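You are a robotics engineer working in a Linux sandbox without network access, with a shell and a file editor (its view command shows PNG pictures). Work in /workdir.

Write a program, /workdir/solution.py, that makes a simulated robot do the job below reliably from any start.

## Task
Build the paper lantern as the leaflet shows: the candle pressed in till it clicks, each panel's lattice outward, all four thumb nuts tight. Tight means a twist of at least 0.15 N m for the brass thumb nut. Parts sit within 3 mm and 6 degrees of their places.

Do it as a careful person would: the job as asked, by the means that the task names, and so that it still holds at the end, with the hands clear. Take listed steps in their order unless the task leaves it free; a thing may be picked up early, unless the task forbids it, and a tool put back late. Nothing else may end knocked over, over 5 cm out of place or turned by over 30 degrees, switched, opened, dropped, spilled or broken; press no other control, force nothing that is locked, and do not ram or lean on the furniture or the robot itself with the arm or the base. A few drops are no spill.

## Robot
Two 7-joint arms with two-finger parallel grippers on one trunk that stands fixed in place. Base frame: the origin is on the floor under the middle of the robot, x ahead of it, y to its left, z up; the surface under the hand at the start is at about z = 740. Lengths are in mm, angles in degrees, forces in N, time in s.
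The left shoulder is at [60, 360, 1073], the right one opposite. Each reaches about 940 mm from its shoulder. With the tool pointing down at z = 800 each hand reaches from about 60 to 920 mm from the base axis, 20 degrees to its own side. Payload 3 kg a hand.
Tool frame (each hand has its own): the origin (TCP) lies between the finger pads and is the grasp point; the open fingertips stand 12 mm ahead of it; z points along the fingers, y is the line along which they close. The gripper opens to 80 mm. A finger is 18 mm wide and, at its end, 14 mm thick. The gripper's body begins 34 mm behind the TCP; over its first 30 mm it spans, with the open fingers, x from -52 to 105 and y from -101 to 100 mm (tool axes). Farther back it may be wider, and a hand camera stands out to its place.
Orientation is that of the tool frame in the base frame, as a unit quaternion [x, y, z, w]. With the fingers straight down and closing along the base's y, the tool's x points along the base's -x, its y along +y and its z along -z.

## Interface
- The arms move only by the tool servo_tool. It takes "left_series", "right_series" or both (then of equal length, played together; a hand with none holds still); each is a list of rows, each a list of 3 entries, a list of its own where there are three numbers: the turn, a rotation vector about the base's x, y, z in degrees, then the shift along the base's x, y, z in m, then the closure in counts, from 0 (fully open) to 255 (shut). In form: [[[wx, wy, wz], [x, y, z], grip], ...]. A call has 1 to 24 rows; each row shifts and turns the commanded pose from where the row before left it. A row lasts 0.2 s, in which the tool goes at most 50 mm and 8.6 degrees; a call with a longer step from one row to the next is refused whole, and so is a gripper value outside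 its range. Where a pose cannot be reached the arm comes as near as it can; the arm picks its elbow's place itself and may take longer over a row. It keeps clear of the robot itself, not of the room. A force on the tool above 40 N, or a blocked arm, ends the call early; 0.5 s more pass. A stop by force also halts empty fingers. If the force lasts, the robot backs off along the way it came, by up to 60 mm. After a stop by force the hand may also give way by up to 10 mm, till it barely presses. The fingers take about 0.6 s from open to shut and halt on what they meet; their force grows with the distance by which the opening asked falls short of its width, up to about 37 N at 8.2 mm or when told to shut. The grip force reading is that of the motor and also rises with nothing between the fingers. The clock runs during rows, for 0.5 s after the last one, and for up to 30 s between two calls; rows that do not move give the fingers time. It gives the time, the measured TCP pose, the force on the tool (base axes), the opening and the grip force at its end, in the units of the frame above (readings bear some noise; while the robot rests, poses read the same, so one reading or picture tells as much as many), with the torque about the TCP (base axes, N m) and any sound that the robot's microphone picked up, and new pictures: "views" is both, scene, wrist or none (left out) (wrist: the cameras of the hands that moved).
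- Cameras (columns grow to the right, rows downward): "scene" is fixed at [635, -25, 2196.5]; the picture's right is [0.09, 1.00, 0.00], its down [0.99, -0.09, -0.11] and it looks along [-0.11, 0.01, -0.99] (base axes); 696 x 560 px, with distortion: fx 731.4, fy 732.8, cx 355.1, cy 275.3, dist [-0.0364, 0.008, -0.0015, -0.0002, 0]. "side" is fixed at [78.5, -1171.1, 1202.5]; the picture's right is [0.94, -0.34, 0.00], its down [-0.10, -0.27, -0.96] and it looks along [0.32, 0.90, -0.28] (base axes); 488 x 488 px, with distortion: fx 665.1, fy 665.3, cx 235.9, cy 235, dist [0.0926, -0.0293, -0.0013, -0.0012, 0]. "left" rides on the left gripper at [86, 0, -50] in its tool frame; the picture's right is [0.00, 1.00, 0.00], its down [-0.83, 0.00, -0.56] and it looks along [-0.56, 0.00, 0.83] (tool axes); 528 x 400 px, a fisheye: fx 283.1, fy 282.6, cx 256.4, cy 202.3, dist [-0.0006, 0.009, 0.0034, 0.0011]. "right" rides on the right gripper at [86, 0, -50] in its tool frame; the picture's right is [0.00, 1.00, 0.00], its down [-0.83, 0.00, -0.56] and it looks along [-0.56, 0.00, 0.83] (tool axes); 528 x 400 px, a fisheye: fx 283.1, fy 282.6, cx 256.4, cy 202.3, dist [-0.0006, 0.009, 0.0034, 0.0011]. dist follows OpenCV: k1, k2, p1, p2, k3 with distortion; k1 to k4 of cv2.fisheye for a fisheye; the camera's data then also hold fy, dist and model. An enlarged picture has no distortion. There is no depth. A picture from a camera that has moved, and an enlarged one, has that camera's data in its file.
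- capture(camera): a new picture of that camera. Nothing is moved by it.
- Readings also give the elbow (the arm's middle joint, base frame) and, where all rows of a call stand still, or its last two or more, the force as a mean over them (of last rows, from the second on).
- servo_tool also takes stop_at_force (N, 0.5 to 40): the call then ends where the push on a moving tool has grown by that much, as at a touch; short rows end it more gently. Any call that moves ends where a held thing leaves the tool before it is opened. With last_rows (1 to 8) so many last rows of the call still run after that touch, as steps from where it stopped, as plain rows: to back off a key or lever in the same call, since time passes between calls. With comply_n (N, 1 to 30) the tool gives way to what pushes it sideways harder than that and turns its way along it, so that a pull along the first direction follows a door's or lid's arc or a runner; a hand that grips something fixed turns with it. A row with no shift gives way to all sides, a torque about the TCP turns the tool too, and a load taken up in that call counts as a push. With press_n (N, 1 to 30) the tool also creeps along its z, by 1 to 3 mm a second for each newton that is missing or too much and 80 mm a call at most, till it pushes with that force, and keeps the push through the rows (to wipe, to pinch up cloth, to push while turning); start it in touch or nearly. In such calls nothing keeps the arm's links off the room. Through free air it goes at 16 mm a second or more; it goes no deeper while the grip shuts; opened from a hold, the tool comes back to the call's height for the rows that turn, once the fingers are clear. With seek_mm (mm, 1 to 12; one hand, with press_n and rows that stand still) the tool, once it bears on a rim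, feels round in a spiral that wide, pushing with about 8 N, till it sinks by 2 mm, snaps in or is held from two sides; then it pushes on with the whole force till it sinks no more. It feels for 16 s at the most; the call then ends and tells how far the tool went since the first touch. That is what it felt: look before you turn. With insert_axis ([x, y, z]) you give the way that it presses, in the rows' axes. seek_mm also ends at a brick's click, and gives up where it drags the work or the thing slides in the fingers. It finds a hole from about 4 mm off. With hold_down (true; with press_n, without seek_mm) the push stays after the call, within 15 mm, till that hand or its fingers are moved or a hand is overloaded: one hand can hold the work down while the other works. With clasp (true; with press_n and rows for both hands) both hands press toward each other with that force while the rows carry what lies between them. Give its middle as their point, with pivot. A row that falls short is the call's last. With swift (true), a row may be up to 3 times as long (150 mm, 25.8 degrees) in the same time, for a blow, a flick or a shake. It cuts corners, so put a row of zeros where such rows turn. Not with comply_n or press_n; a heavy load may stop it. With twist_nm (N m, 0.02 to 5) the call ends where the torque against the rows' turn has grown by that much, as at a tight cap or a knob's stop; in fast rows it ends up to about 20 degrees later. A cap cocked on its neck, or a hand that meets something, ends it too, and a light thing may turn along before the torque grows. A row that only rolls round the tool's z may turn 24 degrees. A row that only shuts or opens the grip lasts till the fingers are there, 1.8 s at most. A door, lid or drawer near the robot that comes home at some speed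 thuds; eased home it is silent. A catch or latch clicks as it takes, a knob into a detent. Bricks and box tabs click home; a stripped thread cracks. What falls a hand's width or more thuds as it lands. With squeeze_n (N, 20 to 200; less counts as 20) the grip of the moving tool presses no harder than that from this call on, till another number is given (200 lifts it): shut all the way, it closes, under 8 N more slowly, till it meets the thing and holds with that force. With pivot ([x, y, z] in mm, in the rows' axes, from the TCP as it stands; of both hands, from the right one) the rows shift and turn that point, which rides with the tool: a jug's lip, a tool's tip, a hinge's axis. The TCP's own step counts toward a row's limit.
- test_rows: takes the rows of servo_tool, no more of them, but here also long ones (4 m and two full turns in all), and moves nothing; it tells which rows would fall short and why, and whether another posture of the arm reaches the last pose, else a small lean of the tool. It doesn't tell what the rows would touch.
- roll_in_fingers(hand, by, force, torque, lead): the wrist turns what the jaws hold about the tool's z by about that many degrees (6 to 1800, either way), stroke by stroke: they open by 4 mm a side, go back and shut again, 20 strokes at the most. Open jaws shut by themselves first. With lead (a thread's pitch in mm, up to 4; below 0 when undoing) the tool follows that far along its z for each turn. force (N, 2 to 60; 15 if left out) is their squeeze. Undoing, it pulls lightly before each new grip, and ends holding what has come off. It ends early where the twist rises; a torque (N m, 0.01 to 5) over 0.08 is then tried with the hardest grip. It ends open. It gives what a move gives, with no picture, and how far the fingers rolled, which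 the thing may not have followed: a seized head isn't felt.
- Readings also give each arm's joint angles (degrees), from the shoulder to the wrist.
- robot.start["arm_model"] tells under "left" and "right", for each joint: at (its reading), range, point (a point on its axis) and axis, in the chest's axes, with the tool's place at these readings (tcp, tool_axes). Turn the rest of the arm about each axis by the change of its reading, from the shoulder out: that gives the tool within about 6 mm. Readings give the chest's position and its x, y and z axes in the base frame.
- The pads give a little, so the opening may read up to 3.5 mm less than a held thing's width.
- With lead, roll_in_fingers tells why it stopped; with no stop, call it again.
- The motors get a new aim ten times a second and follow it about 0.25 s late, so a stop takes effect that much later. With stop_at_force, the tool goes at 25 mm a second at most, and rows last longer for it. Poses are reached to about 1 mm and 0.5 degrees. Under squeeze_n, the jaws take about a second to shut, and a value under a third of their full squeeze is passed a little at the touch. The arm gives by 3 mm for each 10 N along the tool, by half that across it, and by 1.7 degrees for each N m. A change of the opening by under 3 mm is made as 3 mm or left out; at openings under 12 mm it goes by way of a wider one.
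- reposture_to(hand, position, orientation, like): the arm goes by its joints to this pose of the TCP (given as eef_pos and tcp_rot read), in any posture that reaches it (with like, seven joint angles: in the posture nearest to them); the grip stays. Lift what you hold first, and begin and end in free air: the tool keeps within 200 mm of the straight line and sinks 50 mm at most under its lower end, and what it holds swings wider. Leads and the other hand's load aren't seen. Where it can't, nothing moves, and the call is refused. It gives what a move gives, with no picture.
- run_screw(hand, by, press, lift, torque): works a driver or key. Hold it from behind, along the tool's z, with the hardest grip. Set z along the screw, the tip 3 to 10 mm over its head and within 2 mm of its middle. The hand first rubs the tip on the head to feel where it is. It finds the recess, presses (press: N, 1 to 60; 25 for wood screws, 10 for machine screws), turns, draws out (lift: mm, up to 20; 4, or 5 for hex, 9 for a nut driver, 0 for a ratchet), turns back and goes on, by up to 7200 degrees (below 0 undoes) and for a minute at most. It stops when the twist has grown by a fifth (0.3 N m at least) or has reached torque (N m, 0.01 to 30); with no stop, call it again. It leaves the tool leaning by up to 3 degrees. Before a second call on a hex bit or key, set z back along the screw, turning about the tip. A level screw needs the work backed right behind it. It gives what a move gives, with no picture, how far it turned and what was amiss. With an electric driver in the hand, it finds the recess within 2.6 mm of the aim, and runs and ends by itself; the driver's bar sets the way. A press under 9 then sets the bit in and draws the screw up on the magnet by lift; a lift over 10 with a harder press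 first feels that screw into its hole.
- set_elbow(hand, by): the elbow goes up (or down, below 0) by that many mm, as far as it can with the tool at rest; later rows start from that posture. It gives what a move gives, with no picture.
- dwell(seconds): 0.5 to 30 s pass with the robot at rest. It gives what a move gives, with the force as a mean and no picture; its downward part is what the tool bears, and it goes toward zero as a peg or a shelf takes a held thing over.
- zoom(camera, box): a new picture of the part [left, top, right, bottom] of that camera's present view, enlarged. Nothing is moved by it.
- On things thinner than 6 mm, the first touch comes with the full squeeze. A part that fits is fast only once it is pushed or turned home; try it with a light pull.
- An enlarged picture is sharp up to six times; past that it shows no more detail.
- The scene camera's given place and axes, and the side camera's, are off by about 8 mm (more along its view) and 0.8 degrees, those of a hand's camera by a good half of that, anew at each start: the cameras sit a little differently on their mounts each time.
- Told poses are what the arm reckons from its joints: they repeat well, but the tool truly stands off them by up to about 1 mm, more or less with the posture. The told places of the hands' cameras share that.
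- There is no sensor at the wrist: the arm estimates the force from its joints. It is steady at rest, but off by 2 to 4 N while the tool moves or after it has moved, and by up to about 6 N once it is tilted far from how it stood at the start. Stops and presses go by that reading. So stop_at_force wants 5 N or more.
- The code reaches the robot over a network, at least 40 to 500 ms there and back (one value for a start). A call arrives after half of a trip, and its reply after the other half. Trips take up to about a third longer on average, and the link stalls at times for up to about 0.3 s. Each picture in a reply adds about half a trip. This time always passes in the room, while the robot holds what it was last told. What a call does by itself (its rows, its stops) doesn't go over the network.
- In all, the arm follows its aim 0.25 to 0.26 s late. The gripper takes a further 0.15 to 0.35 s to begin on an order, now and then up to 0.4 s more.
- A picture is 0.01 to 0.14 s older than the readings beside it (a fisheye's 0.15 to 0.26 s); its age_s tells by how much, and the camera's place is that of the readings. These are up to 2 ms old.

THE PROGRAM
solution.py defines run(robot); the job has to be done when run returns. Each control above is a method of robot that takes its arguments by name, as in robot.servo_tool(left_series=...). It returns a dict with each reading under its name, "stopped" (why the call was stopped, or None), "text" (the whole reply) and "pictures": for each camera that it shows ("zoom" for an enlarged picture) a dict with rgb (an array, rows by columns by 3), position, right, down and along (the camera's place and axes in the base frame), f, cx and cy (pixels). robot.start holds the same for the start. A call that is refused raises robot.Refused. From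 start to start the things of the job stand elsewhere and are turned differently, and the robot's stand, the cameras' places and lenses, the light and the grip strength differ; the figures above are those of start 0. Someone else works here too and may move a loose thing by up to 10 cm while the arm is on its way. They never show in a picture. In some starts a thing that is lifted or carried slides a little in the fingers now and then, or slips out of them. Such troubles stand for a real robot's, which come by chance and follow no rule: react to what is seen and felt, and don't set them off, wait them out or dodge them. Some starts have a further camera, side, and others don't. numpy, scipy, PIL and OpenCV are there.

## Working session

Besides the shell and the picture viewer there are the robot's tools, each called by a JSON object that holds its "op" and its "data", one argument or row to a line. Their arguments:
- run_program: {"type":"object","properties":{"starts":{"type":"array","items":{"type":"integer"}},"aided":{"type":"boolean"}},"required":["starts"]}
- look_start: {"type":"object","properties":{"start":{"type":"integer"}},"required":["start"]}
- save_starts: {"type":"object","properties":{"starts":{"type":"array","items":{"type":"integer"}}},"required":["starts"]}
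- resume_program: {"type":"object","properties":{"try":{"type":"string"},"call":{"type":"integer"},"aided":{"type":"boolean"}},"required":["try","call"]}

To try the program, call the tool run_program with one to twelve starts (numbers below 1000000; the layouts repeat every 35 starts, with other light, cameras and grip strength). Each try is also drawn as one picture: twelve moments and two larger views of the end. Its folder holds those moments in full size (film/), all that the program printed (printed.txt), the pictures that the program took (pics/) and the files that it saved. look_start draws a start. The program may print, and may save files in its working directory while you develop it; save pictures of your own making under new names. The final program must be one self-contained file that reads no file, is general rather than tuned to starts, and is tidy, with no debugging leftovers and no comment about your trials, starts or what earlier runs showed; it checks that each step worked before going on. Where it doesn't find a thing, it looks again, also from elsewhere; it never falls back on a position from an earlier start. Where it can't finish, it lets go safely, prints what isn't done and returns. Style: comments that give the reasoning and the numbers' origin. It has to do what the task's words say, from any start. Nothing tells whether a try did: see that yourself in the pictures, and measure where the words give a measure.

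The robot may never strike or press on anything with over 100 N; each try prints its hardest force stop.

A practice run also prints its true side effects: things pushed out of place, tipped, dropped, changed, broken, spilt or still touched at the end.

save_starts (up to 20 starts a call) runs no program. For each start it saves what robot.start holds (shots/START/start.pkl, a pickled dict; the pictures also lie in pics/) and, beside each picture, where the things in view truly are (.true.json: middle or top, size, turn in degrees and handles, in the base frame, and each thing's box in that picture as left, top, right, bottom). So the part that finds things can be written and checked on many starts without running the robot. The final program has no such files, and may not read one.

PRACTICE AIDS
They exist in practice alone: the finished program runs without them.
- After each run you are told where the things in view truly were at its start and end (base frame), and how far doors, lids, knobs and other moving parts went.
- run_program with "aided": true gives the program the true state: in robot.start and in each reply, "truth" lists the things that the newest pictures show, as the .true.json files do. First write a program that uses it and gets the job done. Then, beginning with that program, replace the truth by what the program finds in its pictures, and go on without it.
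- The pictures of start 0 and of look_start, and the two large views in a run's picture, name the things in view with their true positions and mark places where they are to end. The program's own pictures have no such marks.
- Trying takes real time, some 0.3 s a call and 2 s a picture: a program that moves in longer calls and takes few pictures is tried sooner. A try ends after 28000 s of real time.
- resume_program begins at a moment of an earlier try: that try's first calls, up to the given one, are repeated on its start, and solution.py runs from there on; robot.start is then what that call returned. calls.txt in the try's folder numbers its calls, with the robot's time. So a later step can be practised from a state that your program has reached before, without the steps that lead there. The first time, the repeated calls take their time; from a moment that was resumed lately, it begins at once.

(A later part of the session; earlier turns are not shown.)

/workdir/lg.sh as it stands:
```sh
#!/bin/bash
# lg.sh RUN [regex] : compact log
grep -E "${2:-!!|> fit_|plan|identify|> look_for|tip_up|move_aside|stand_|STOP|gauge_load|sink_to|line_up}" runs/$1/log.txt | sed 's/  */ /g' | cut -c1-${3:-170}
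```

```bash
cd /workdir; ./lg.sh 055_start80 '!!|> identify|stand_|STOP|> drag|> draw_|> skim|> scoop|DROP' 130 | head -120
```

```text
 17 518 DROP (496.4 164.4 948.1|-117.8 0.0 1.1)
 18 520 STOP None heard thud
 19 522 !! put the panel has slipped from the fingers
 27 539 > identify panel(339.1 75.0 742.7|127.0 -0.3 90.0)
 33 561 > stand_panel_up panel(441.7 152.3 742.2|125.0 0.0 -90.0)
 33 561 !! first_shove the fallen panel can't be got at
 46 622 DROP (407.6 14.1 947.5|-134.6 -0.1 -0.0)
 48 626 !! put the panel has slipped from the fingers
 57 648 > identify panel(409.8 43.1 765.3|43.2 0.2 9.9)
 63 668 > identify panel(454.8 126.2 744.1|-55.4 -0.3 90.2)
 69 693 > identify panel(344.2 155.0 744.2|34.7 -0.4 89.6)
 75 717 > stand_panel_up panel(441.7 152.3 742.2|125.0 0.0 -90.0)
 75 717 !! first_shove the fallen panel can't be got at
 75 717 > stand_panel_up panel(441.5 151.7 742.2|124.9 0.0 -90.0)
 75 717 !! first_shove the fallen panel can't be got at
 86 748 DROP (589.0 240.6 946.2|-107.3 0.5 -1.8)
 87 750 STOP None heard thud, thud
 88 752 !! put the panel has slipped from the fingers
 97 769 > identify panel(632.2 16.7 742.7|13.2 -1.2 -39.5)
 103 789 > stand_panel_up panel(441.7 152.3 742.2|125.0 0.0 -90.0)
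 103 789 !! first_shove the fallen panel can't be got at
 103 789 > stand_panel_up panel(695.7 13.4 742.2|70.7 0.0 -90.0)
 103 789 > skim left 1.20
 116 850 > stand_panel_up panel(441.7 152.3 742.2|125.0 0.0 -90.0)
 116 850 !! first_shove the fallen panel can't be got at
 116 850 > stand_panel_up panel(441.5 151.7 742.2|124.9 0.0 -90.0)
 116 850 !! first_shove the fallen panel can't be got at
 129 884 DROP (407.1 -64.5 949.2|-44.3 0.2 -0.3)
 130 886 STOP None heard thud
 131 888 !! put the panel has slipped from the fingers
 138 901 > identify panel(637.4 -161.7 801.9|-80.1 80.2 90.8)
 144 922 > identify panel(587.5 26.0 825.6|21.1 46.2 -86.5)
 152 950 > identify panel(532.4 146.1 866.2|37.5 50.5 105.3)
 168 1001 > identify panel(585.0 100.6 770.1|58.4 5.1 100.3)
 175 1025 > stand_panel_up panel(441.7 152.3 742.2|125.0 0.0 -90.0)
 175 1025 !! first_shove the fallen panel can't be got at
 175 1025 > stand_panel_up panel(702.0 32.0 742.2|-123.1 0.0 90.0)
 175 1025 > skim left 1.20
 190 1095 > identify panel(569.7 -146.8 862.5|-1.7 -7.1 146.9)
 198 1123 > identify panel(691.4 15.5 740.2|156.2 0.1 1.0)
 205 1152 > stand_panel_up panel(441.7 152.3 742.2|125.0 0.0 -90.0)
 205 1152 !! first_shove the fallen panel can't be got at
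 205 1152 > stand_panel_up panel(658.0 67.0 742.2|-143.2 0.0 -90.0)
 205 1152 > skim left 1.20
 220 1198 > identify panel(642.4 264.7 787.8|-29.5 -18.2 80.2)
 228 1230 > stand_panel_up panel(441.7 152.3 742.2|125.0 0.0 -90.0)
 228 1230 !! first_shove the fallen panel can't be got at
 228 1230 > stand_panel_up panel(625.5 291.4 742.2|-17.8 0.0 90.0)
 228 1230 !! first_shove the fallen panel can't be got at
 228 1230 > stand_panel_up panel(441.5 151.7 742.2|124.9 0.0 -90.0)
 228 1230 !! first_shove the fallen panel can't be got at
 242 1273 DROP (409.2 14.3 947.3|-134.6 0.0 -0.1)
 243 1275 STOP None heard thud
 244 1277 !! put the panel has slipped from the fingers
 252 1294 > identify panel(479.8 -147.1 857.9|17.5 -24.1 137.9)
 260 1318 > identify panel(677.1 13.8 746.9|-86.9 3.5 51.1)
 267 1346 > stand_panel_up panel(441.7 152.3 742.2|125.0 0.0 -90.0)
 267 1346 !! first_shove the fallen panel can't be got at
 267 1346 > draw_lantern_off panel(441.7 152.3 742.2|125.0 0.0 -90.0)
 267 1346 > drag base(450.6 -26.7 740.0|-44.7 0.0 0.0) [ -33.65 -125.57 0. ]
 272 1365 !! grasp the fingers met something on their way to the post
 275 1375 > stand_panel_up panel(441.7 152.3 742.2|125.0 0.0 -90.0)
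 275 1375 !! first_shove the fallen panel can't be got at
 275 1375 > draw_lantern_off panel(441.7 152.3 742.2|125.0 0.0 -90.0)
 275 1375 > drag base(450.5 -25.8 740.0|-44.5 0.0 0.0) [ 63.64 -63.64 0. ]
 310 1479 > stand_panel_up panel(634.7 57.7 742.2|-160.0 0.0 -90.0)
 310 1479 > skim left 1.20
 325 1520 > identify panel(554.3 240.1 764.6|40.2 -1.5 48.6)
 333 1546 > stand_panel_up panel(647.8 206.8 742.2|-107.8 0.0 90.0)
 333 1546 !! first_shove the fallen panel can't be got at
 333 1546 > stand_panel_up panel(625.5 291.4 742.2|-17.8 0.0 90.0)
 333 1546 !! first_shove the fallen panel can't be got at
 333 1546 > stand_panel_up panel(441.5 151.7 742.2|124.9 0.0 -90.0)
 333 1546 > skim left 1.20
 348 1594 > identify panel(510.8 168.8 742.8|-65.2 0.0 90.2)
 354 1615 > stand_panel_up panel(647.8 206.8 742.2|-107.8 0.0 90.0)
 354 1615 !! first_shove the fallen panel can't be got at
 354 1615 > stand_panel_up panel(625.5 291.4 742.2|-17.8 0.0 90.0)
 354 1615 !! first_shove the fallen panel can't be got at
 354 1615 > stand_panel_up panel(512.1 169.4 742.2|-65.1 0.0 90.0)
 354 1615 > skim left 1.20
 368 1655 > identify panel(402.9 115.9 742.5|116.8 -0.1 90.0)
 374 1676 > stand_panel_up panel(647.8 206.8 742.2|-107.8 0.0 90.0)
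 374 1676 !! first_shove the fallen panel can't be got at
 374 1676 > stand_panel_up panel(625.5 291.4 742.2|-17.8 0.0 90.0)
 374 1676 !! first_shove the fallen panel can't be got at
 374 1676 > stand_panel_up panel(517.7 175.9 742.2|-62.5 0.0 90.0)
 374 1676 > scoop_up panel(517.7 175.9 742.2|-62.5 0.0 90.0) left grip(-15.0 0.0 114.0|180.0 0.0 180.0)c0.6 seat(663.4 215.3 748.0
 374 1676 > skim left -0.60
 380 1698 !! scoop_up the fallen panel did not come up
 388 1717 > identify panel(403.1 118.8 742.4|115.6 0.1 90.0)
 394 1737 > stand_panel_up panel(647.8 206.8 742.2|-107.8 0.0 90.0)
 394 1737 !! first_shove the fallen panel can't be got at
 394 1737 > stand_panel_up panel(625.5 291.4 742.2|-17.8 0.0 90.0)
 394 1737 !! first_shove the fallen panel can't be got at
 394 1737 > stand_panel_up panel(519.5 176.6 742.2|-62.7 0.0 90.0)
 394 1737 > scoop_up panel(519.5 176.6 742.2|-62.7 0.0 90.0) left grip(-15.0 0.0 114.0|180.0 0.0 180.0)c0.6 seat(663.7 215.0 748.0
 394 1737 > skim left -0.60
 409 1788 !! find_again the panel stand is not where it was
 421 1812 !! find_again the panel stand is not where it was
 433 1836 !! find_again the panel stand is not where it was
 445 1862 !! find_again the panel stand is not where it was
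 457 1888 !! find_again the panel stand is not where it was
 469 1911 !! find_again the panel stand is not where it was
 481 1935 !! find_again the panel stand is not where it was
 493 1960 !! find_again the panel stand is not where it was
 505 1985 !! find_again the panel stand is not where it was
 517 2009 !! find_again the panel stand is not where it was
 529 2033 !! find_again the panel stand is not where it was
 541 2058 !! find_again the panel stand is not where it was
 553 2085 !! find_again the panel stand is not where it was
```

View /workdir/runs/055_start80/film.png

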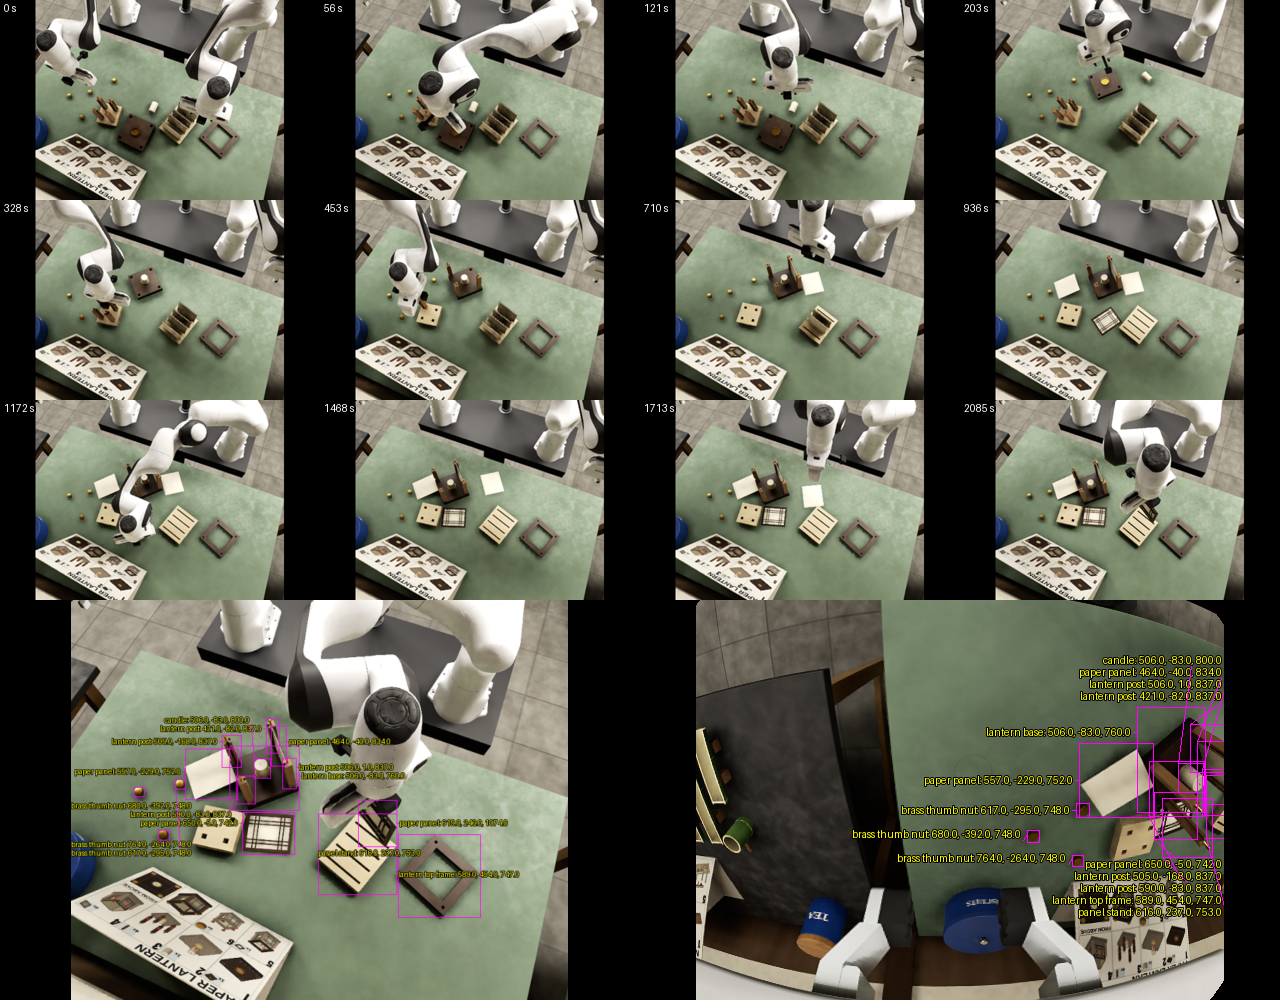

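```bash
cd /workdir; cat src/f_bench.py
```

```text
# ---------------------------------------------------------------------------------------------
# What is where on the table
# ---------------------------------------------------------------------------------------------

ON_TABLE = (5, 5, 0.4, 0, 0, 4)   # a single picture tells heights less well than the arm does
# How far a part may be off its place in what holds it, along and about its own axes.
PLAY = {"post": (0.5, 0.5, 0, 0.5, 0.5, 2), "panel": (2, 0.5, 0, 2, 0, 1), "frame": (1, 1, 0, 0, 0, 1),
        "candle": (1, 1, 0, 1, 1, 0), "nut": (0.5, 0.5, 0, 0, 0, 0)}
# The ways in which a part can come to lie.
RESTING = {"base": [pose()], "frame": [pose()], "candle": [pose(pitch=90), pose()], "post": [pose(pitch=90), pose()],
           "panel": [pose(roll=90), pose(), pose(pitch=90)], "nut": [pose(), pose(roll=180), pose(pitch=90)]}
LARGE = ("base", "frame", "post stand", "panel stand")
SEEN = 0.55   # the share of its edges that a part shows where it truly is; a wrong place gives 0.3 or less
SURE = 0.8    # with this share, no better place need be looked for


class Bench:
    """The parts, the room around them, and the arms' ways through it."""

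    def __init__(self, robot):
        self.robot = robot
        self.arms = [Arm(robot, "right"), Arm(robot, "left")]
        self.things = []
        self.heights = np.zeros(GRID.shape[:2])      # of whatever else stands on the table, cell by cell
        self.clutter = np.empty((0, 3))              # its surface
        self.table = np.ones(GRID.shape[:2], bool)   # the cells that are bare, or bear one of the things
        self.bare = self.table.copy()                # those that no view shows as anything but bare
        self.field = self.table.copy()               # the cells where the middle of a part may be
        self.overview = []
        self.base = None
        self.calibrated = self.surveyed = False

    def of_kind(self, kind):
        return [thing for thing in self.things if thing.kind == kind]

    def group(self, thing):
        return [thing] + [other for other in self.things if other.sits_in(thing)]

    def others(self, thing):
        return [other for other in self.things if other is not thing and not other.sits_in(thing)]

    def load(self, arm):
        return next((thing for thing in self.things if thing.holder is arm.hand), None)

    def surfaces(self, things):
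        return np.concatenate([self.clutter] + [apply(thing.pose, solid.surface) for thing in things for solid in thing.solids])

    def obstacles(self, without=None):
        return self.surfaces(self.others(without))

    # ---- Ways

    def go(self, arm, goal):
        """An arm that falls short gets a better posture and a second try."""
        if not arm.stuck:
            try:
                return self.go_by_rows(arm, goal)
            except Setback:
                if not arm.stuck:
                    raise
        self.unwind(arm)
        return self.go_by_rows(arm, goal)

    def go_by_rows(self, arm, goal):
        if np.linalg.norm(goal[:3, 3] - arm.aim[:3, 3]) < 6 and np.linalg.norm(turn_between(goal, arm.aim)) < 4:
            return
        load = self.load(arm)
        grip = None if load is None else inverse(load.place)
        opening = max(arm.opening, 80 * (1 - arm.closure / 255))
        way = route(arm, arm.aim, goal, opening, self.obstacles(arm.hand), load, grip)
        if way is None:
            raise Setback(f"the {arm.name} arm has no clear way")
        arm.travel(way)

    def unwind(self, arm):
        """By its joints to its parking place. It begins high up, as the tool may sink by 50 mm."""
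        lowest = CLEAR_HEIGHT + 50 + (35 if self.load(arm) is None else 130)
        if arm.aim[2, 3] < lowest:
            arm.follow([arm.pulled_in(T) for T in line(arm.aim, raised(arm.aim, lowest + 40 - arm.aim[2, 3]), 20)])
            arm.aim = arm.hand.pose
        if arm.aim[2, 3] < lowest:
            raise Setback(f"the {arm.name} arm can't rise")
        arm.reposture(raised(arm.parking, max(lowest - arm.parking[2, 3], 0)))

    def park(self, arm):
        self.go(arm, arm.parking)
        if arm.wound_up():
            self.unwind(arm)

    def use(self, arm):
        for other in self.arms:
            if other is not arm:
                self.park(other)
        return arm

    def nearest_arm(self, T):
        return min(self.arms, key=lambda arm: np.linalg.norm(T[:2, 3] - arm.shoulder[:2]))

    # ---- Looking around

    def look_around(self, shift=0):
        """Wide views of all the table from high up: each hand looks at its own side, into the
        distance and at the middle."""
        views = []
        for arm in self.arms:
            self.use(arm)
            for x, y, lean in ((560, 290, -20), (740, 230, 0), (630, 50, -20)):
                self.go(arm, arm.pulled_in(tool(x - shift, (y + shift) * arm.side, 1200, lean=lean)))
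                views.append(arm.look())
        return views

    def chart(self, smallest):
        """Whatever the overview shows neither as table nor as a known thing, and at least this wide,
        is foreign."""
        green, shown = [], []
        for view in self.overview:
            rows, columns, seen = view.look_up(grid_at(TABLE), view.uncovered(self.things))
            green.append(seen & (view.materials[rows, columns, GREEN] > 0.5))
            shown.append(seen)
        bare = np.any(green, 0)
        self.bare = bare & (np.sum(green, 0) == np.sum(shown, 0))
        shown = np.any(shown, 0)
        foreign = ndimage.binary_opening(shown & ~bare, np.ones([int(smallest / CELL)] * 2))
        near_things = np.any([self.gap_to(thing) < 30 for thing in self.things], 0)
        patches = ndimage.label(ndimage.binary_opening(bare, np.ones((5, 5))))[0]
        top = np.argwhere(patches == 1 + np.bincount(patches.ravel(), minlength=2)[1:].argmax())
        top = self.filled(top) & ~foreign
        self.table = top & (shown | near_things)
        if smallest > 60:   # wider than the small parts, which may be yet to find
            self.field = ndimage.binary_erosion(top, iterations=4)
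        # Neither shadows, nor nuts, nor the floor before the table are in the way.
        self.raise_clutter(ndimage.binary_opening(foreign, np.ones((10, 10))) & (np.cumsum(bare, 0) > 10))

    def raise_clutter(self, cells):
        """The height of what covers these cells isn't seen. The leaflet, the one thing over 280 mm
        wide, rises from its near edge at 60 degrees and to 280 mm; the rest is taken to be like it,
        but 90 mm high at its edge."""
        rows = np.arange(len(GRID))[:, None]
        heights = 90 + 1.75 * CELL * (rows - np.maximum.accumulate(rows * ~cells, 0))
        leaflet = ndimage.binary_opening(cells, np.ones((16, 56)))
        columns = np.flatnonzero(leaflet.any(0))[12:-12]
        if len(columns):
            edge = np.polyval(np.polyfit(columns, cells[:, columns].argmax(0), 1), np.arange(cells.shape[1]))
            heights = np.where(ndimage.binary_dilation(leaflet, iterations=20), 30 + 1.75 * CELL * (rows - edge).clip(0), heights)
        self.heights = np.minimum(heights, 280) * cells
        heights = self.heights[::3, ::3]
        inner = ndimage.minimum_filter(heights, 3)
        self.clutter = np.concatenate([grid_at(TABLE + z)[::3, ::3][(heights >= z) & (inner < z + 20)]
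                                       for z in range(10, 290, 20)])

    @staticmethod
    def filled(cells):
        """The cells within the convex outline of these."""
        outline = cv2.convexHull(np.round(cells[:, ::-1]).astype(np.int32).copy())
        return cv2.fillConvexPoly(np.zeros(GRID.shape[:2], np.uint8), outline, 1) > 0

    def gap_to(self, thing):
        """From each cell to the thing's outline, as seen from above."""
        return ndimage.distance_transform_edt(~self.filled((thing.corners()[:, :2] - GRID[0, 0]) / CELL)) * CELL

    def survey(self):
        """Finds the base, learns from it how the cameras sit, then finds the rest from large to small."""
        self.things, self.calibrated = [], False
        self.overview = self.look_around()
        self.chart(200)
        self.base = self.add(Thing("base", pose(z=TABLE)))
        for arm in self.arms[::-1]:
            self.view_fingertips(self.use(arm))
            self.calibrate(arm)
        self.calibrated = True
        post_stand, panel_stand = Thing("post stand", pose(z=TABLE)), Thing("panel stand", pose(z=TABLE, yaw=-90))
        self.add(post_stand, *[Thing("post", place, post_stand) for place in POST_HOLES])
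        self.add(panel_stand, *[Thing("panel", place, panel_stand) for place in PANEL_SLOTS])
        self.add(Thing("frame", pose(z=TABLE)))
        self.chart(75)
        self.add(Thing("candle", pose(z=TABLE) @ LYING))
        for _ in range(4):   # a nut that the posts hide is looked for again when its turn comes
            nut = Thing("nut", pose(z=TABLE))
            if self.spot(self.overview, nut, self.field):
                self.things.append(nut)
        self.chart(20)
        self.surveyed = True

    def backdrop(self, T, points, cells, things):
        """The share of these points (tool frame) that a hand's camera sees against these cells."""
        origin = (T @ MOUNT)[:3, 3]
        rays = unit(apply(T, points) - origin)
        spots = origin + rays * ((TABLE - origin[2]) / rays[:, 2:])
        return (cells[cell_at(spots)] & (cast(origin, rays, things)[0] == GREEN)).mean()

    def view_fingertips(self, arm):
        """A camera sits on its mount some 5 mm and half a degree off what is told. Its own
        fingertips show it where it is. The tool leans back to have the bare table behind them."""
        arm.open_to(70)
        around = [(9, side * y, z) for side in (-1, 1) for y in range(28, 58, 4) for z in range(-10, 22, 4)]
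        places = [tool(x, y * arm.side, 1030, lean=-40) for x in range(350, 650, 40) for y in range(0, 500, 40)]
        places = [T for T in places if arm.reaches(T) and room(arm, T, 70, self.obstacles()) > 30]
        for _ in range(3):
            best = max(places, key=lambda T: self.backdrop(T, around, self.bare, self.things))
            places = [T for T in places if distance(T, best) > 70]
            self.go(arm, best)
            arm.mount.pose = MOUNT
            arm.own_view = view = arm.zoom(fingertips(arm.hand.pose, arm.opening).corners(), 20)
            arm.tips, view.screens = fingertips(view.tool, arm.opening), []
            if fit([view], [(arm.mount, (4, 4, 4, 0, 0, 1), np.eye(4))], [], 12, [arm.tips])[0] > 0.8:
                return
        raise Setback(f"the {arm.name} camera doesn't show its fingertips plainly")

    def calibrate(self, arm):
        """Views of the base from all sides, from near and far, show how the camera is turned."""
        views = []
        low = 985 if self.calibrated else 1040   # at first the tall things are not known
        for lookout in ((0, 1120, 200), (90, low), (0, low, 60), (-90, low), (-180, 1050)):
            self.go(arm, arm.lookout(self.base.middle(), *lookout))
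            views.append(arm.zoom(self.base.corners()))
        self.base.settle()
        before = arm.mount.pose
        turn, shift = (arm.mount, (0, 0, 0, 0.6, 0.6, 0.2), np.eye(4)), (arm.mount, (4, 4, 4, 0, 0, 0), np.eye(4))
        for span in (12, 2):
            agreement = [fit(views, [(self.base, (5, 5, 0, 0, 0, 3)), turn], self.things, span, [self.base])[0],
                         fit([arm.own_view], [shift], [], 2, [arm.tips])[0]]
        if min(agreement) < SEEN:
            arm.mount.pose = before
            raise Setback(f"the {arm.name} camera's views don't agree")

    # ---- Finding and measuring one thing

    def measure(self, views, thing, span=6, least=SEEN):
        """Fits the thing, and what it stands in, to the views; gives the share of its edges that
        they show there, or 0 if that is too little."""
        chain = [thing]
        while chain[-1].holder is not None:
            chain.append(chain[-1].holder)
        root = chain.pop()
        if root.kind.endswith("stand"):   # the neighbours lean within their play too
            chain = self.group(root)[1:]
        movers = [root, *chain]
        parts = [thing] + [part for part in self.group(root) if part is not thing]
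        start, best = root.place, (0.0, [part.place for part in movers])
        # A panel leans to one side of its slot or the other, by as much as it is thick at its top.
        for lean in (0, -2, 2) if thing.kind == "panel" and root.kind == "panel stand" else (0,):
            root.place = start
            for part in movers:
                part.settle()
            thing.place = thing.place @ pose(roll=lean)
            unknowns = [(root, (4,) * 6 if root.aloft else ON_TABLE, pose(*root.middle()))]
            unknowns += [(part, PLAY[part.kind]) for part in chain]
            share = fit(views, unknowns, self.things, span, parts)[0]
            root.settle()
            if share > max(least, best[0]):
                best = share, [part.place for part in movers]
            if share > SURE:
                break
        for part, place in zip(movers, best[1]):
            part.place = place
        return best[0]

    def spot(self, views, thing, where):
        """Searches these cells for a thing that stands on the table; tells whether it is there."""
        others, best = self.others(thing), (0.0, thing.pose)
        least = 0.75 if thing.kind in ("candle", "nut") else 0.65   # few edges are more easily matched by chance
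        for other in others:
            if other.holder is None and other.kind != "frame":
                where = where & (self.gap_to(other) > CELL)
        # The leaflet may hide a thing from one camera, and from far off the two differ by a few mm.
        each = [[view for view in views if view.mount is arm.mount] for arm in self.arms]
        for some in [views] + each * all(each):
            for _ in search(some, self.group(thing), others, where):
                for own in filter(None, each[::-self.nearest_arm(thing.pose).side]):
                    share = self.measure(own, thing, 8, least)
                    if share > SURE:
                        return True
                    if share > best[0]:
                        best = share, thing.pose
            if best[0]:
                break
        thing.pose = best[1]
        return best[0] > 0

    def add(self, thing, *contents):
        """Finds a new thing in the overview, or else in views from elsewhere."""
        self.things += [thing, *contents]
        try:
            if not self.spot(self.overview, thing, self.field):
                self.find_anywhere(thing)
        except Setback:
            del self.things[self.things.index(thing):]
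            raise
        thing.home = thing.place
        return thing

    def find_anywhere(self, thing):
        for shift in (100, -60):
            if self.spot(self.look_around(shift), thing, self.field):
                return
        raise Setback(f"the {thing.kind} is not to be seen")

    def find_again(self, arm, thing):
        """For a thing that isn't where it was: someone may have moved it by up to 100 mm."""
        while thing.holder is not None:
            thing = thing.holder
        middle, views = thing.middle(), []
        near = self.field & cells_near(middle, 160)
        for turn in (0, -70, 70):
            self.go(arm, arm.lookout(middle, turn, 1120))
            views.append(arm.look())
            if self.spot(views, thing, near):
                return
        small = thing.kind not in LARGE
        if small:   # it may have toppled
            self.miss(thing)
        if small or self.load(arm):
            raise Setback(f"the {thing.kind} is not where it was")
        self.find_anywhere(thing)

    # ---- Finding a part that has fallen

    def miss(self, thing):
        """Till it is found, its model lies on the floor, where it is in nobody's way."""
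        middle = thing.middle()
        if thing.holder in self.things:
            thing.seats = [Seat(thing.home, thing.holder)]
        thing.holder, thing.place = None, pose(*middle[:2])

    def missing(self):
        return [thing for thing in self.things if thing.pose[2, 3] == 0]

    def views_from(self, lookouts, sight=None):
        """Views from those of these lookouts that the arm nearest to them gets to."""
        arm, views = self.use(self.nearest_arm(pose(*np.mean([lookout[0] for lookout in lookouts], 0)))), []
        for lookout in lookouts:
            place = arm.lookout(*lookout)
            if arm.reaches(place) and place[0, 3] > 260 and room(arm, place, 80, self.obstacles()) > 5:
                self.go(arm, place)
                views.append(arm.look() if sight is None else arm.zoom(sight, 20))
        return views

    def surprise(self, view, things, kind):
        """For each pixel and material, how much likelier that is than what these things would show
        there, 0 where the view shows the hand, the clutter or the floor; and how far off they are."""
        origin, rays = view.camera[:3, 3], view.lens.rays() @ view.camera[:3, :3].T
        expected, reach = cast(origin, rays, [*things, *view.screens])
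        for height in range(0, 281, 40):
            cells = cell_at(origin + rays * min(TABLE + height - origin[2], 0) / rays[:, 2:].clip(None, -0.01))
            expected[(expected == GREEN) & (self.heights[cells] > height if height else ~self.table[cells])] = HAND
        expected, reach = expected.reshape(*view.rgb.shape[:2], 1), reach.reshape(view.rgb.shape[:2])
        odds = view.materials - np.take_along_axis(view.materials, expected, -1)
        if kind == "panel":   # either face may show, and paper in shade is pale: so is much of the lantern
            odds[..., [WHITE, DARK]] = odds[..., [WHITE, DARK, PALE]].max(-1, keepdims=True)
            odds *= np.isin(expected, (GREEN, PALE))
        return odds * (expected != HAND), reach

    def identify(self, thing):
        """Looks closely at what may be the thing and tries each way of lying; tells whether one fits."""
        middle, sight = thing.middle(), thing.corners()
        self.miss(thing)
        height = max(middle[2] + 150, 985 + 80 * (np.ptp(sight, axis=0).max() > 100))
        views = self.views_from([(middle, turn, height, 60) for turn in (30, -50, -130)], sight)
        surprises = [self.surprise(view, self.things, thing.kind) for view in views]
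        best = (0.7, None, False)
        for thing.aloft in (False, True):
            for rest in RESTING[thing.kind] if views and best[0] < 0.85 else []:
                hunt(views, surprises, thing, rest, cells_near(middle, 25), thing.aloft)
                for thing.place in [thing.place] + [thing.place @ pose(yaw=180)] * (thing.kind == "panel"):
                    share = self.measure(views, thing, 5) - 0.05 * thing.aloft
                    if (share > best[0] and thing.corners()[:, 2].min() > TABLE - 2.5
                            and not (thing.kind == "nut" and shows_hole(views, thing, self.things))):
                        best = share, thing.pose, thing.aloft
        thing.place, thing.aloft = pose(*middle[:2]) if best[1] is None else best[1], best[2]
        return best[1] is not None

    def look_for(self, thing):
        """Finds a missing part: in a seat, or else ever farther from where it was lost."""
        lost, decoys = thing.place, []
        point = lost[:3, 3]
        for radius, lookouts in ((220, [(point, turn, 1080) for turn in (30, -50, -130)]),
                                 (380, [(point + (140 * i, 140 * j, 0), -30, 1100) for i, j in CORNERS]), (900, None)):
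            views = self.views_from(lookouts) if lookouts else self.look_around()
            alike = [view for view in views if view.mount is views[0].mount]
            for other in self.things if views and radius < 300 else []:   # what is near may have been shifted
                if other.kind in LARGE and other.holder is None and other is not thing and distance(other.pose, lost) < 300:
                    self.measure(alike, other, 14, 0.7)
            for seat in thing.seats if views else []:
                thing.sit(seat)
                if self.measure(alike, thing, 8, 0.7):
                    return True
            for _ in range(3 if views else 0):
                thing.holder, thing.place = None, lost
                surprises = [self.surprise(view, self.things + decoys, thing.kind) for view in views]
                score, thing.place = max(((hunt(views, surprises, thing, rest, self.field & cells_near(point, radius), True),
                                           thing.place) for rest in RESTING[thing.kind]), key=lambda entry: entry[0])
                decoy = Thing(thing.kind, thing.place)
                if score < 0.3:
                    break
                if self.identify(thing):
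                    for seat in thing.seats:   # a nut this near to a stud's middle is on it
                        if thing.kind == "nut" and np.linalg.norm(thing.pose[:3, 3] - seat.pose[:3, 3]) < 13:
                            thing.sit(seat)
                    return True
                decoys.append(decoy)
            thing.holder, thing.place = None, lost
        return False
```

```bash
cd /workdir; cat src/i_lantern.py
```

```text
# ---------------------------------------------------------------------------------------------
# The leaflet's steps
# ---------------------------------------------------------------------------------------------

CANDLE_SEAT = 32.5   # the cup's floor, over the table
FRAME_SEAT = BASE_TOP + POST_LENGTH
NUT_SEAT = FRAME_SEAT + FRAME_THICKNESS
TIGHT = 0.15         # N m, as the task asks
ROLLED_TIGHT = 0.25  # where rolling is to stop


class Detour(Exception):
    """A part has been moved or turned to where it can be taken; the step begins anew."""


class Lantern(Scooper):
    def __init__(self, robot):
        super().__init__(robot)
        self.fitted = []

    def loose(self, kind):
        return [thing for thing in self.of_kind(kind) if thing not in self.fitted]

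    def fit_part(self, things, places):
        """Takes one of these parts to a vacant place; gives the arm, which still holds it, the part and its seat."""
        kind = things[0].kind
        try:
            arm, thing, seat = self.take(things, GRIPS[kind], self.vacant(kind, places, self.base))
        except NoWay:
            self.rearrange(things)
            raise Detour from None
        self.put(arm, thing, seat)
        return arm, thing, seat

    def rearrange(self, things):
        """Brings one of these parts a step nearer to where and how it can be taken for fitting."""
        kind = things[0].kind
        upright = [thing for thing in things if tilt_of(thing.pose) < 45]
        if (self.count("post") and distance(self.base.pose, self.work_spot) > 40
                and all(thing.holder or distance(thing.pose, self.work_spot) > 190 for thing in things)):
            self.drag(self.base, (self.work_spot - self.base.pose)[:3, 3])
        elif kind in ("post", "panel"):
            for thing in things:   # how they lean is measured anew on the next approach
                thing.settle()
            raise NoWay(f"no grip takes the {kind} to its place")
        else:
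            try:
                if kind == "nut" and not upright:
                    self.tip_up(things[0])
                else:
                    self.move_aside(upright or things[:1])
            except NoWay:
                self.draw_lantern_off((upright or things)[0])

    def finish(self, arm, thing, seat):
        """Lets go. A picture, from here or else from another side, then has to show the part in its
        seat, well within the task's 3 mm and 6 degrees. A nut goes where its stud leans."""
        self.release(arm, thing, seat)
        for turn in (None, -60, 40):
            if turn == 40:   # the lantern may have been shifted
                self.find_again(arm, self.base)
            if turn is not None:
                self.go(arm, arm.lookout(thing.middle(), turn, 1020, 120))
            if (self.inspect(arm, thing) and distance(thing.pose, seat.pose) < (5 if thing.kind == "nut" else 2.5)
                    and np.linalg.norm(turn_between(thing.pose, seat.pose)) < 5):
                self.fitted.append(thing)
                return
        self.miss(thing)
        raise Setback(f"the {thing.kind} is not seen in its place")

    def clear_work_spot(self, kinds, radius):
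        """Moves such parts away that lie this near to it; gives one that can't be moved, if any."""
        for thing in self.things:
            if thing.kind in kinds and distance(thing.pose, self.work_spot) < radius + 20 * (thing.kind == "candle"):
                try:
                    self.move_aside([thing])
                except NoWay:
                    return thing
        return None

    def place_base(self):
        """The base is carried to where there is room to build on it."""
        stuck = []
        while not stuck or stuck[-1] is not None:
            self.work_spot = self.choose_work_spot(stuck)
            stuck.append(self.clear_work_spot(("nut", "candle"), 125))
            if stuck[-1] in stuck[:-1]:
                raise Setback("there is no room for the lantern")
        arm, *_ = self.carry([self.base], GRIPS["base"], lambda arm, thing: [Seat(self.work_spot)])
        if not self.inspect(arm, self.base):
            self.find_again(arm, self.base)
        for arm in sorted(self.arms, key=lambda other: other is not arm):
            self.calibrate(self.use(arm))
        self.fitted.append(self.base)
        self.clear_work_spot(("nut",), 175)   # beside the finished lantern the hand would have no room

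    def fit_candle(self):
        candle, = self.of_kind("candle")
        if tilt_of(candle.pose) > 45:
            arm = self.use(self.nearest_arm(candle.pose))
            # From right over its middle both ends are in sight; far away, the camera gets there
            # with the hand turned round.
            turns = (0, -90, 80) if distance(candle.pose, pose(*arm.shoulder)) < 700 else (-180, -140, -195)
            turn = self.look_over(arm, candle, wick_turn, [(turn, 985, 0) for turn in turns])
            candle.pose = candle.pose @ pose(z=CANDLE_LENGTH / 2, roll=turn) @ pose(z=-CANDLE_LENGTH / 2)
        if candle.holder is None:
            arm, _, seat = self.fit_part([candle], [pose(z=CANDLE_SEAT, yaw=yaw) for yaw in ALL_ROUND])
            self.release(arm, candle, seat)
        self.press_candle(self.use(self.nearest_arm(candle.pose)), candle)

    def press_candle(self, arm, candle):
        """With the fingertips, which stay apart for the wick, harder each time till it clicks."""
        arm.open_to(10)
        self.go(arm, arm.lookout(candle.middle(), 0, TABLE + CANDLE_SEAT + CANDLE_LENGTH + 50))
        if not self.inspect(arm, candle):
            self.miss(candle)
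            raise Setback("the candle is not seen in its cup")
        if not any(other.clicked for other in self.arms):
            top = apply(candle.pose, (0, 0, CANDLE_LENGTH))
            touch = tool(*top[:2], top[2] + 12, tool_yaw(arm.aim))
            arm.steer_to(raised(touch, 10), tolerance=1)
            for force, slow in ((18, 30), (26, 30), (34, 30), (34, 0)):
                if not arm.clicked:
                    arm.sink_to(raised(touch, -16), force, slow)
            self.rise(arm, 50)
            if not arm.clicked:
                raise Setback("the candle did not click")
        self.fitted.append(candle)

    def stand_post_up(self, post):
        """Into any hole and any way round, from where it is then taken like the others."""
        stand, = self.of_kind("post stand")
        holes = self.vacant("post", [place @ pose(yaw=90 * k) for place in POST_HOLES for k in range(4)], stand)
        sockets = self.vacant("post", [pose(PITCH * i, PITCH * j, BASE_TOP, 90 * k) for i, j in CORNERS for k in range(4)], self.base)
        try:
            self.carry([post], UPRIGHTING, lambda *args: holes(*args) + sockets(*args))
        except NoWay:
            self.move_aside([post], UPRIGHTING)

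    def standing(self, kind, stand_up):
        """The posts or panels that stand ready. One that has fallen is stood up first, as it may lie
        in the way. If it can't be got at, the others go before it, which may make room."""
        ready = [thing for thing in self.loose(kind) if thing.holder]
        for thing in self.loose(kind):
            if thing not in ready:
                try:
                    stand_up(thing)
                except NoWay:
                    if ready and not thing.aloft:
                        continue
                    self.draw_lantern_off(thing)
                raise Detour
        return ready

    def fit_post(self):
        places = [pose(PITCH * i, PITCH * j, BASE_TOP, np.degrees(np.arctan2(-j, -i)) - 45) for i, j in CORNERS]
        self.finish(*self.fit_part(self.standing("post", self.stand_post_up), places))

    def sort_out_panels(self):
        """Sees which face of each panel bears the lattice, from before the stand."""
        stand, *panels = self.group(self.of_kind("panel stand")[0])
        arm = self.use(self.nearest_arm(stand.pose))
        self.go(arm, arm.lookout(stand.middle(), 0, 1050, 240))
        view = arm.zoom(np.concatenate([thing.corners() for thing in panels or [stand]]))
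        seen = self.measure([view], stand)
        # A view is judged with the poses that were measured in it.
        turns = [lattice_turn([view], panel, self.things) if seen else None for panel in panels]
        for panel, turn in zip(panels, turns):
            if turn is None:
                turn = self.look_over(arm, panel, lattice_turn, [(turn, 1020, 200) for turn in (-50, 50, -100)])
            panel.turn_round(turn)
        self.panels_sorted = True

    def fit_panel(self):
        panels = self.standing("panel", self.stand_panel_up)
        if not self.panels_sorted:
            self.sort_out_panels()
        self.finish(*self.fit_part(panels, [pose(yaw=90 * k) @ pose(0, -PITCH, BASE_TOP) for k in range(4)]))

    def fit_frame(self):
        self.finish(*self.fit_part(self.loose("frame"), [pose(z=FRAME_SEAT, yaw=90 * k) for k in range(4)]))

    def fit_nut(self):
        """A nut that has caught its thread is never lifted again: it would pull the post out."""
        if not self.loose("nut"):
            self.overview = self.look_around()
            self.add(Thing("nut", pose(z=TABLE)))
        nut = next((nut for nut in self.loose("nut") if nut.holder is self.base), None)
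        if nut is None:
            places = [pose(PITCH * i, PITCH * j, NUT_SEAT, yaw) for i, j in CORNERS for yaw in (0, 120, 240)]
            arm, nut, seat = self.fit_part(self.loose("nut"), places)
            nut.sit(seat)
        else:
            arm, seat = self.use(self.nearest_arm(nut.pose)), Seat(nut.home, self.base)
            over = tool(*nut.pose[:2, 3], TABLE + NUT_SEAT + 40, arm.heading(nut.pose))
            arm.open_to(40)
            self.go(arm, over)
            arm.sink_to(raised(over, -20), 6)
        self.tighten(arm, nut)
        self.finish(arm, nut, seat)

    def tighten(self, arm, nut):
        """The nut stands five turns over the frame, and the fingers slip a little as they roll it.
        Rolling doesn't feel a nut that is tight already, so the twist is measured whenever it may be."""
        for turns in range(2, 16, 2):
            stopped = arm.roll(720, ROLLED_TIGHT)
            if "nothing" in stopped:
                self.miss(nut)
                raise Lost("the nut has left its stud")
            self.centre_on(arm, nut, max(6.5 - turns, 0))
            if (stopped or turns >= 6) and self.bears_twist(arm, nut):
                return
        raise Setback("the nut doesn't get tight")

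    def centre_on(self, arm, nut, height):
        """The hand drifts as it rolls, may shift the lantern, and may end half a turn round. This
        brings it back over the nut, which should be about that high over the frame, down to where
        the nut will end, and to where the last joint has room for a stroke."""
        frame, = self.of_kind("frame")
        nut.place = raised(pose(*nut.place[:2, 3], NUT_SEAT), height)
        start = self.base.place, nut.place
        unknowns = [(self.base, (1.5, 1.5, 0, 0, 0, 0.3)), (nut, (1, 1, 2, 0, 0, 0))]
        if fit([arm.zoom(nut.corners(), 30)], unknowns, self.things, 5, [nut, frame])[0] < SEEN:
            self.base.place, nut.place = start
        target = tool(*nut.pose[:2, 3], TABLE + NUT_SEAT + 16, arm.heading(nut.pose) + 40 - 45 * arm.side)
        arm.open_to(self.grip.opening)
        arm.travel(arm.across(arm.aim, target, np.zeros(2)))
        arm.steer_to(target, tolerance=0.6)

    def bears_twist(self, arm, nut):
        """Turns the nut on with the hardest grip, under which the pads slip at about 0.3 N m. The
        joints' own friction is taken out by the same turn in the air. A loose nut reads 0.05 N m
        or less; in between, it is tried again."""
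        for count in range(4):
            if count:
                self.centre_on(arm, nut, 0)
            in_air = arm.twist_in_steps(7)
            arm.open_to(0, squeeze_n=200)
            twist = arm.twist_in_steps(11) - in_air
            arm.open_to(self.grip.opening)
            if not 0.06 < twist < TIGHT:
                break
        return twist >= TIGHT

    def build(self):
        self.attempt(self.survey, lambda: self.surveyed, 3)
        self.attempt(self.make_way, lambda: self.way_made, 4)
        for kind, count, step in (("base", 1, self.place_base), ("candle", 1, self.fit_candle),
                                  ("post", 4, self.fit_post), ("panel", 4, self.fit_panel),
                                  ("frame", 1, self.fit_frame), ("nut", 4, self.fit_nut)):
            self.attempt(step, lambda: self.count(kind) == count, 3 * count + 6)

    def count(self, kind):
        return sum(thing.kind == kind for thing in self.fitted)

    def attempt(self, step, done, tries):
        while not done():
            if tries <= 0:
                raise GiveUp("a step failed again and again")
            try:
                self.free_hands()
                step()
            except Detour:
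                tries -= 0.25
            except (Setback, self.robot.Refused) as setback:
                print("Setback:", setback)
                tries -= 1

    def free_hands(self):
        """After a setback: finds what has been dropped, puts back what is held, and rises clear."""
        for arm in self.arms:
            thing = self.load(arm)
            if thing is not None and not self.holds(arm):
                self.miss(thing)
                arm.open_to(self.grip.opening)
            elif thing is not None:
                self.rise_clear(arm)
                self.put(arm, thing, self.origin)
                self.release(arm, thing, self.origin)
            elif arm.closure == 255:
                arm.open_to(min(arm.opening + 14, 80))
            self.rise_clear(arm)
            if arm.wound_up():
                self.park(arm)
        for thing in self.missing():
            if not self.look_for(thing):
                raise GiveUp(f"the {thing.kind} that has fallen is not to be seen")

    def let_go(self, arm):
        """What is still held is lowered onto a free patch of the table and left there."""
        thing = self.load(arm)
        if thing is not None and self.holds(arm):
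            self.rise_clear(arm)
            edge, low, tall = self.clearance(thing)
            reach = np.linalg.norm(GRID - arm.shoulder[:2], axis=-1)
            merit = np.min([edge, low, tall - 40, reach - 300, 750 - reach], 0)
            self.go(arm, pose(*GRID[np.unravel_index(merit.argmax(), merit.shape)] - thing.middle()[:2]) @ arm.aim)
            arm.sink_to(raised(arm.aim, TABLE - 5 - thing.corners()[:, 2].min()), 6)
            arm.open_to(self.grip.opening)
        if thing is not None:
            thing.hand_to(None)

    def leave(self):
        for arm in self.arms:
            try:
                self.let_go(arm)
                self.rise_clear(arm)
                self.park(arm)
            except (Setback, self.robot.Refused) as setback:
                print("Setback:", setback)

    def report(self):
        missing = [f"{count - self.count(kind)} of {count} {name}" for kind, count, name in
                   (("candle", 1, "candle"), ("post", 4, "posts"), ("panel", 4, "panels"), ("frame", 1, "top frame"),
                    ("nut", 4, "thumb nuts")) if self.count(kind) < count]
        print("Not done, left to fit: " + ", ".join(missing) if missing else "The lantern is built.")


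def run(robot):
    lantern = Lantern(robot)
    try:
        lantern.build()
    except (GiveUp, Setback, robot.Refused) as reason:
        print("Giving up:", reason)
    lantern.leave()
    lantern.report()
```

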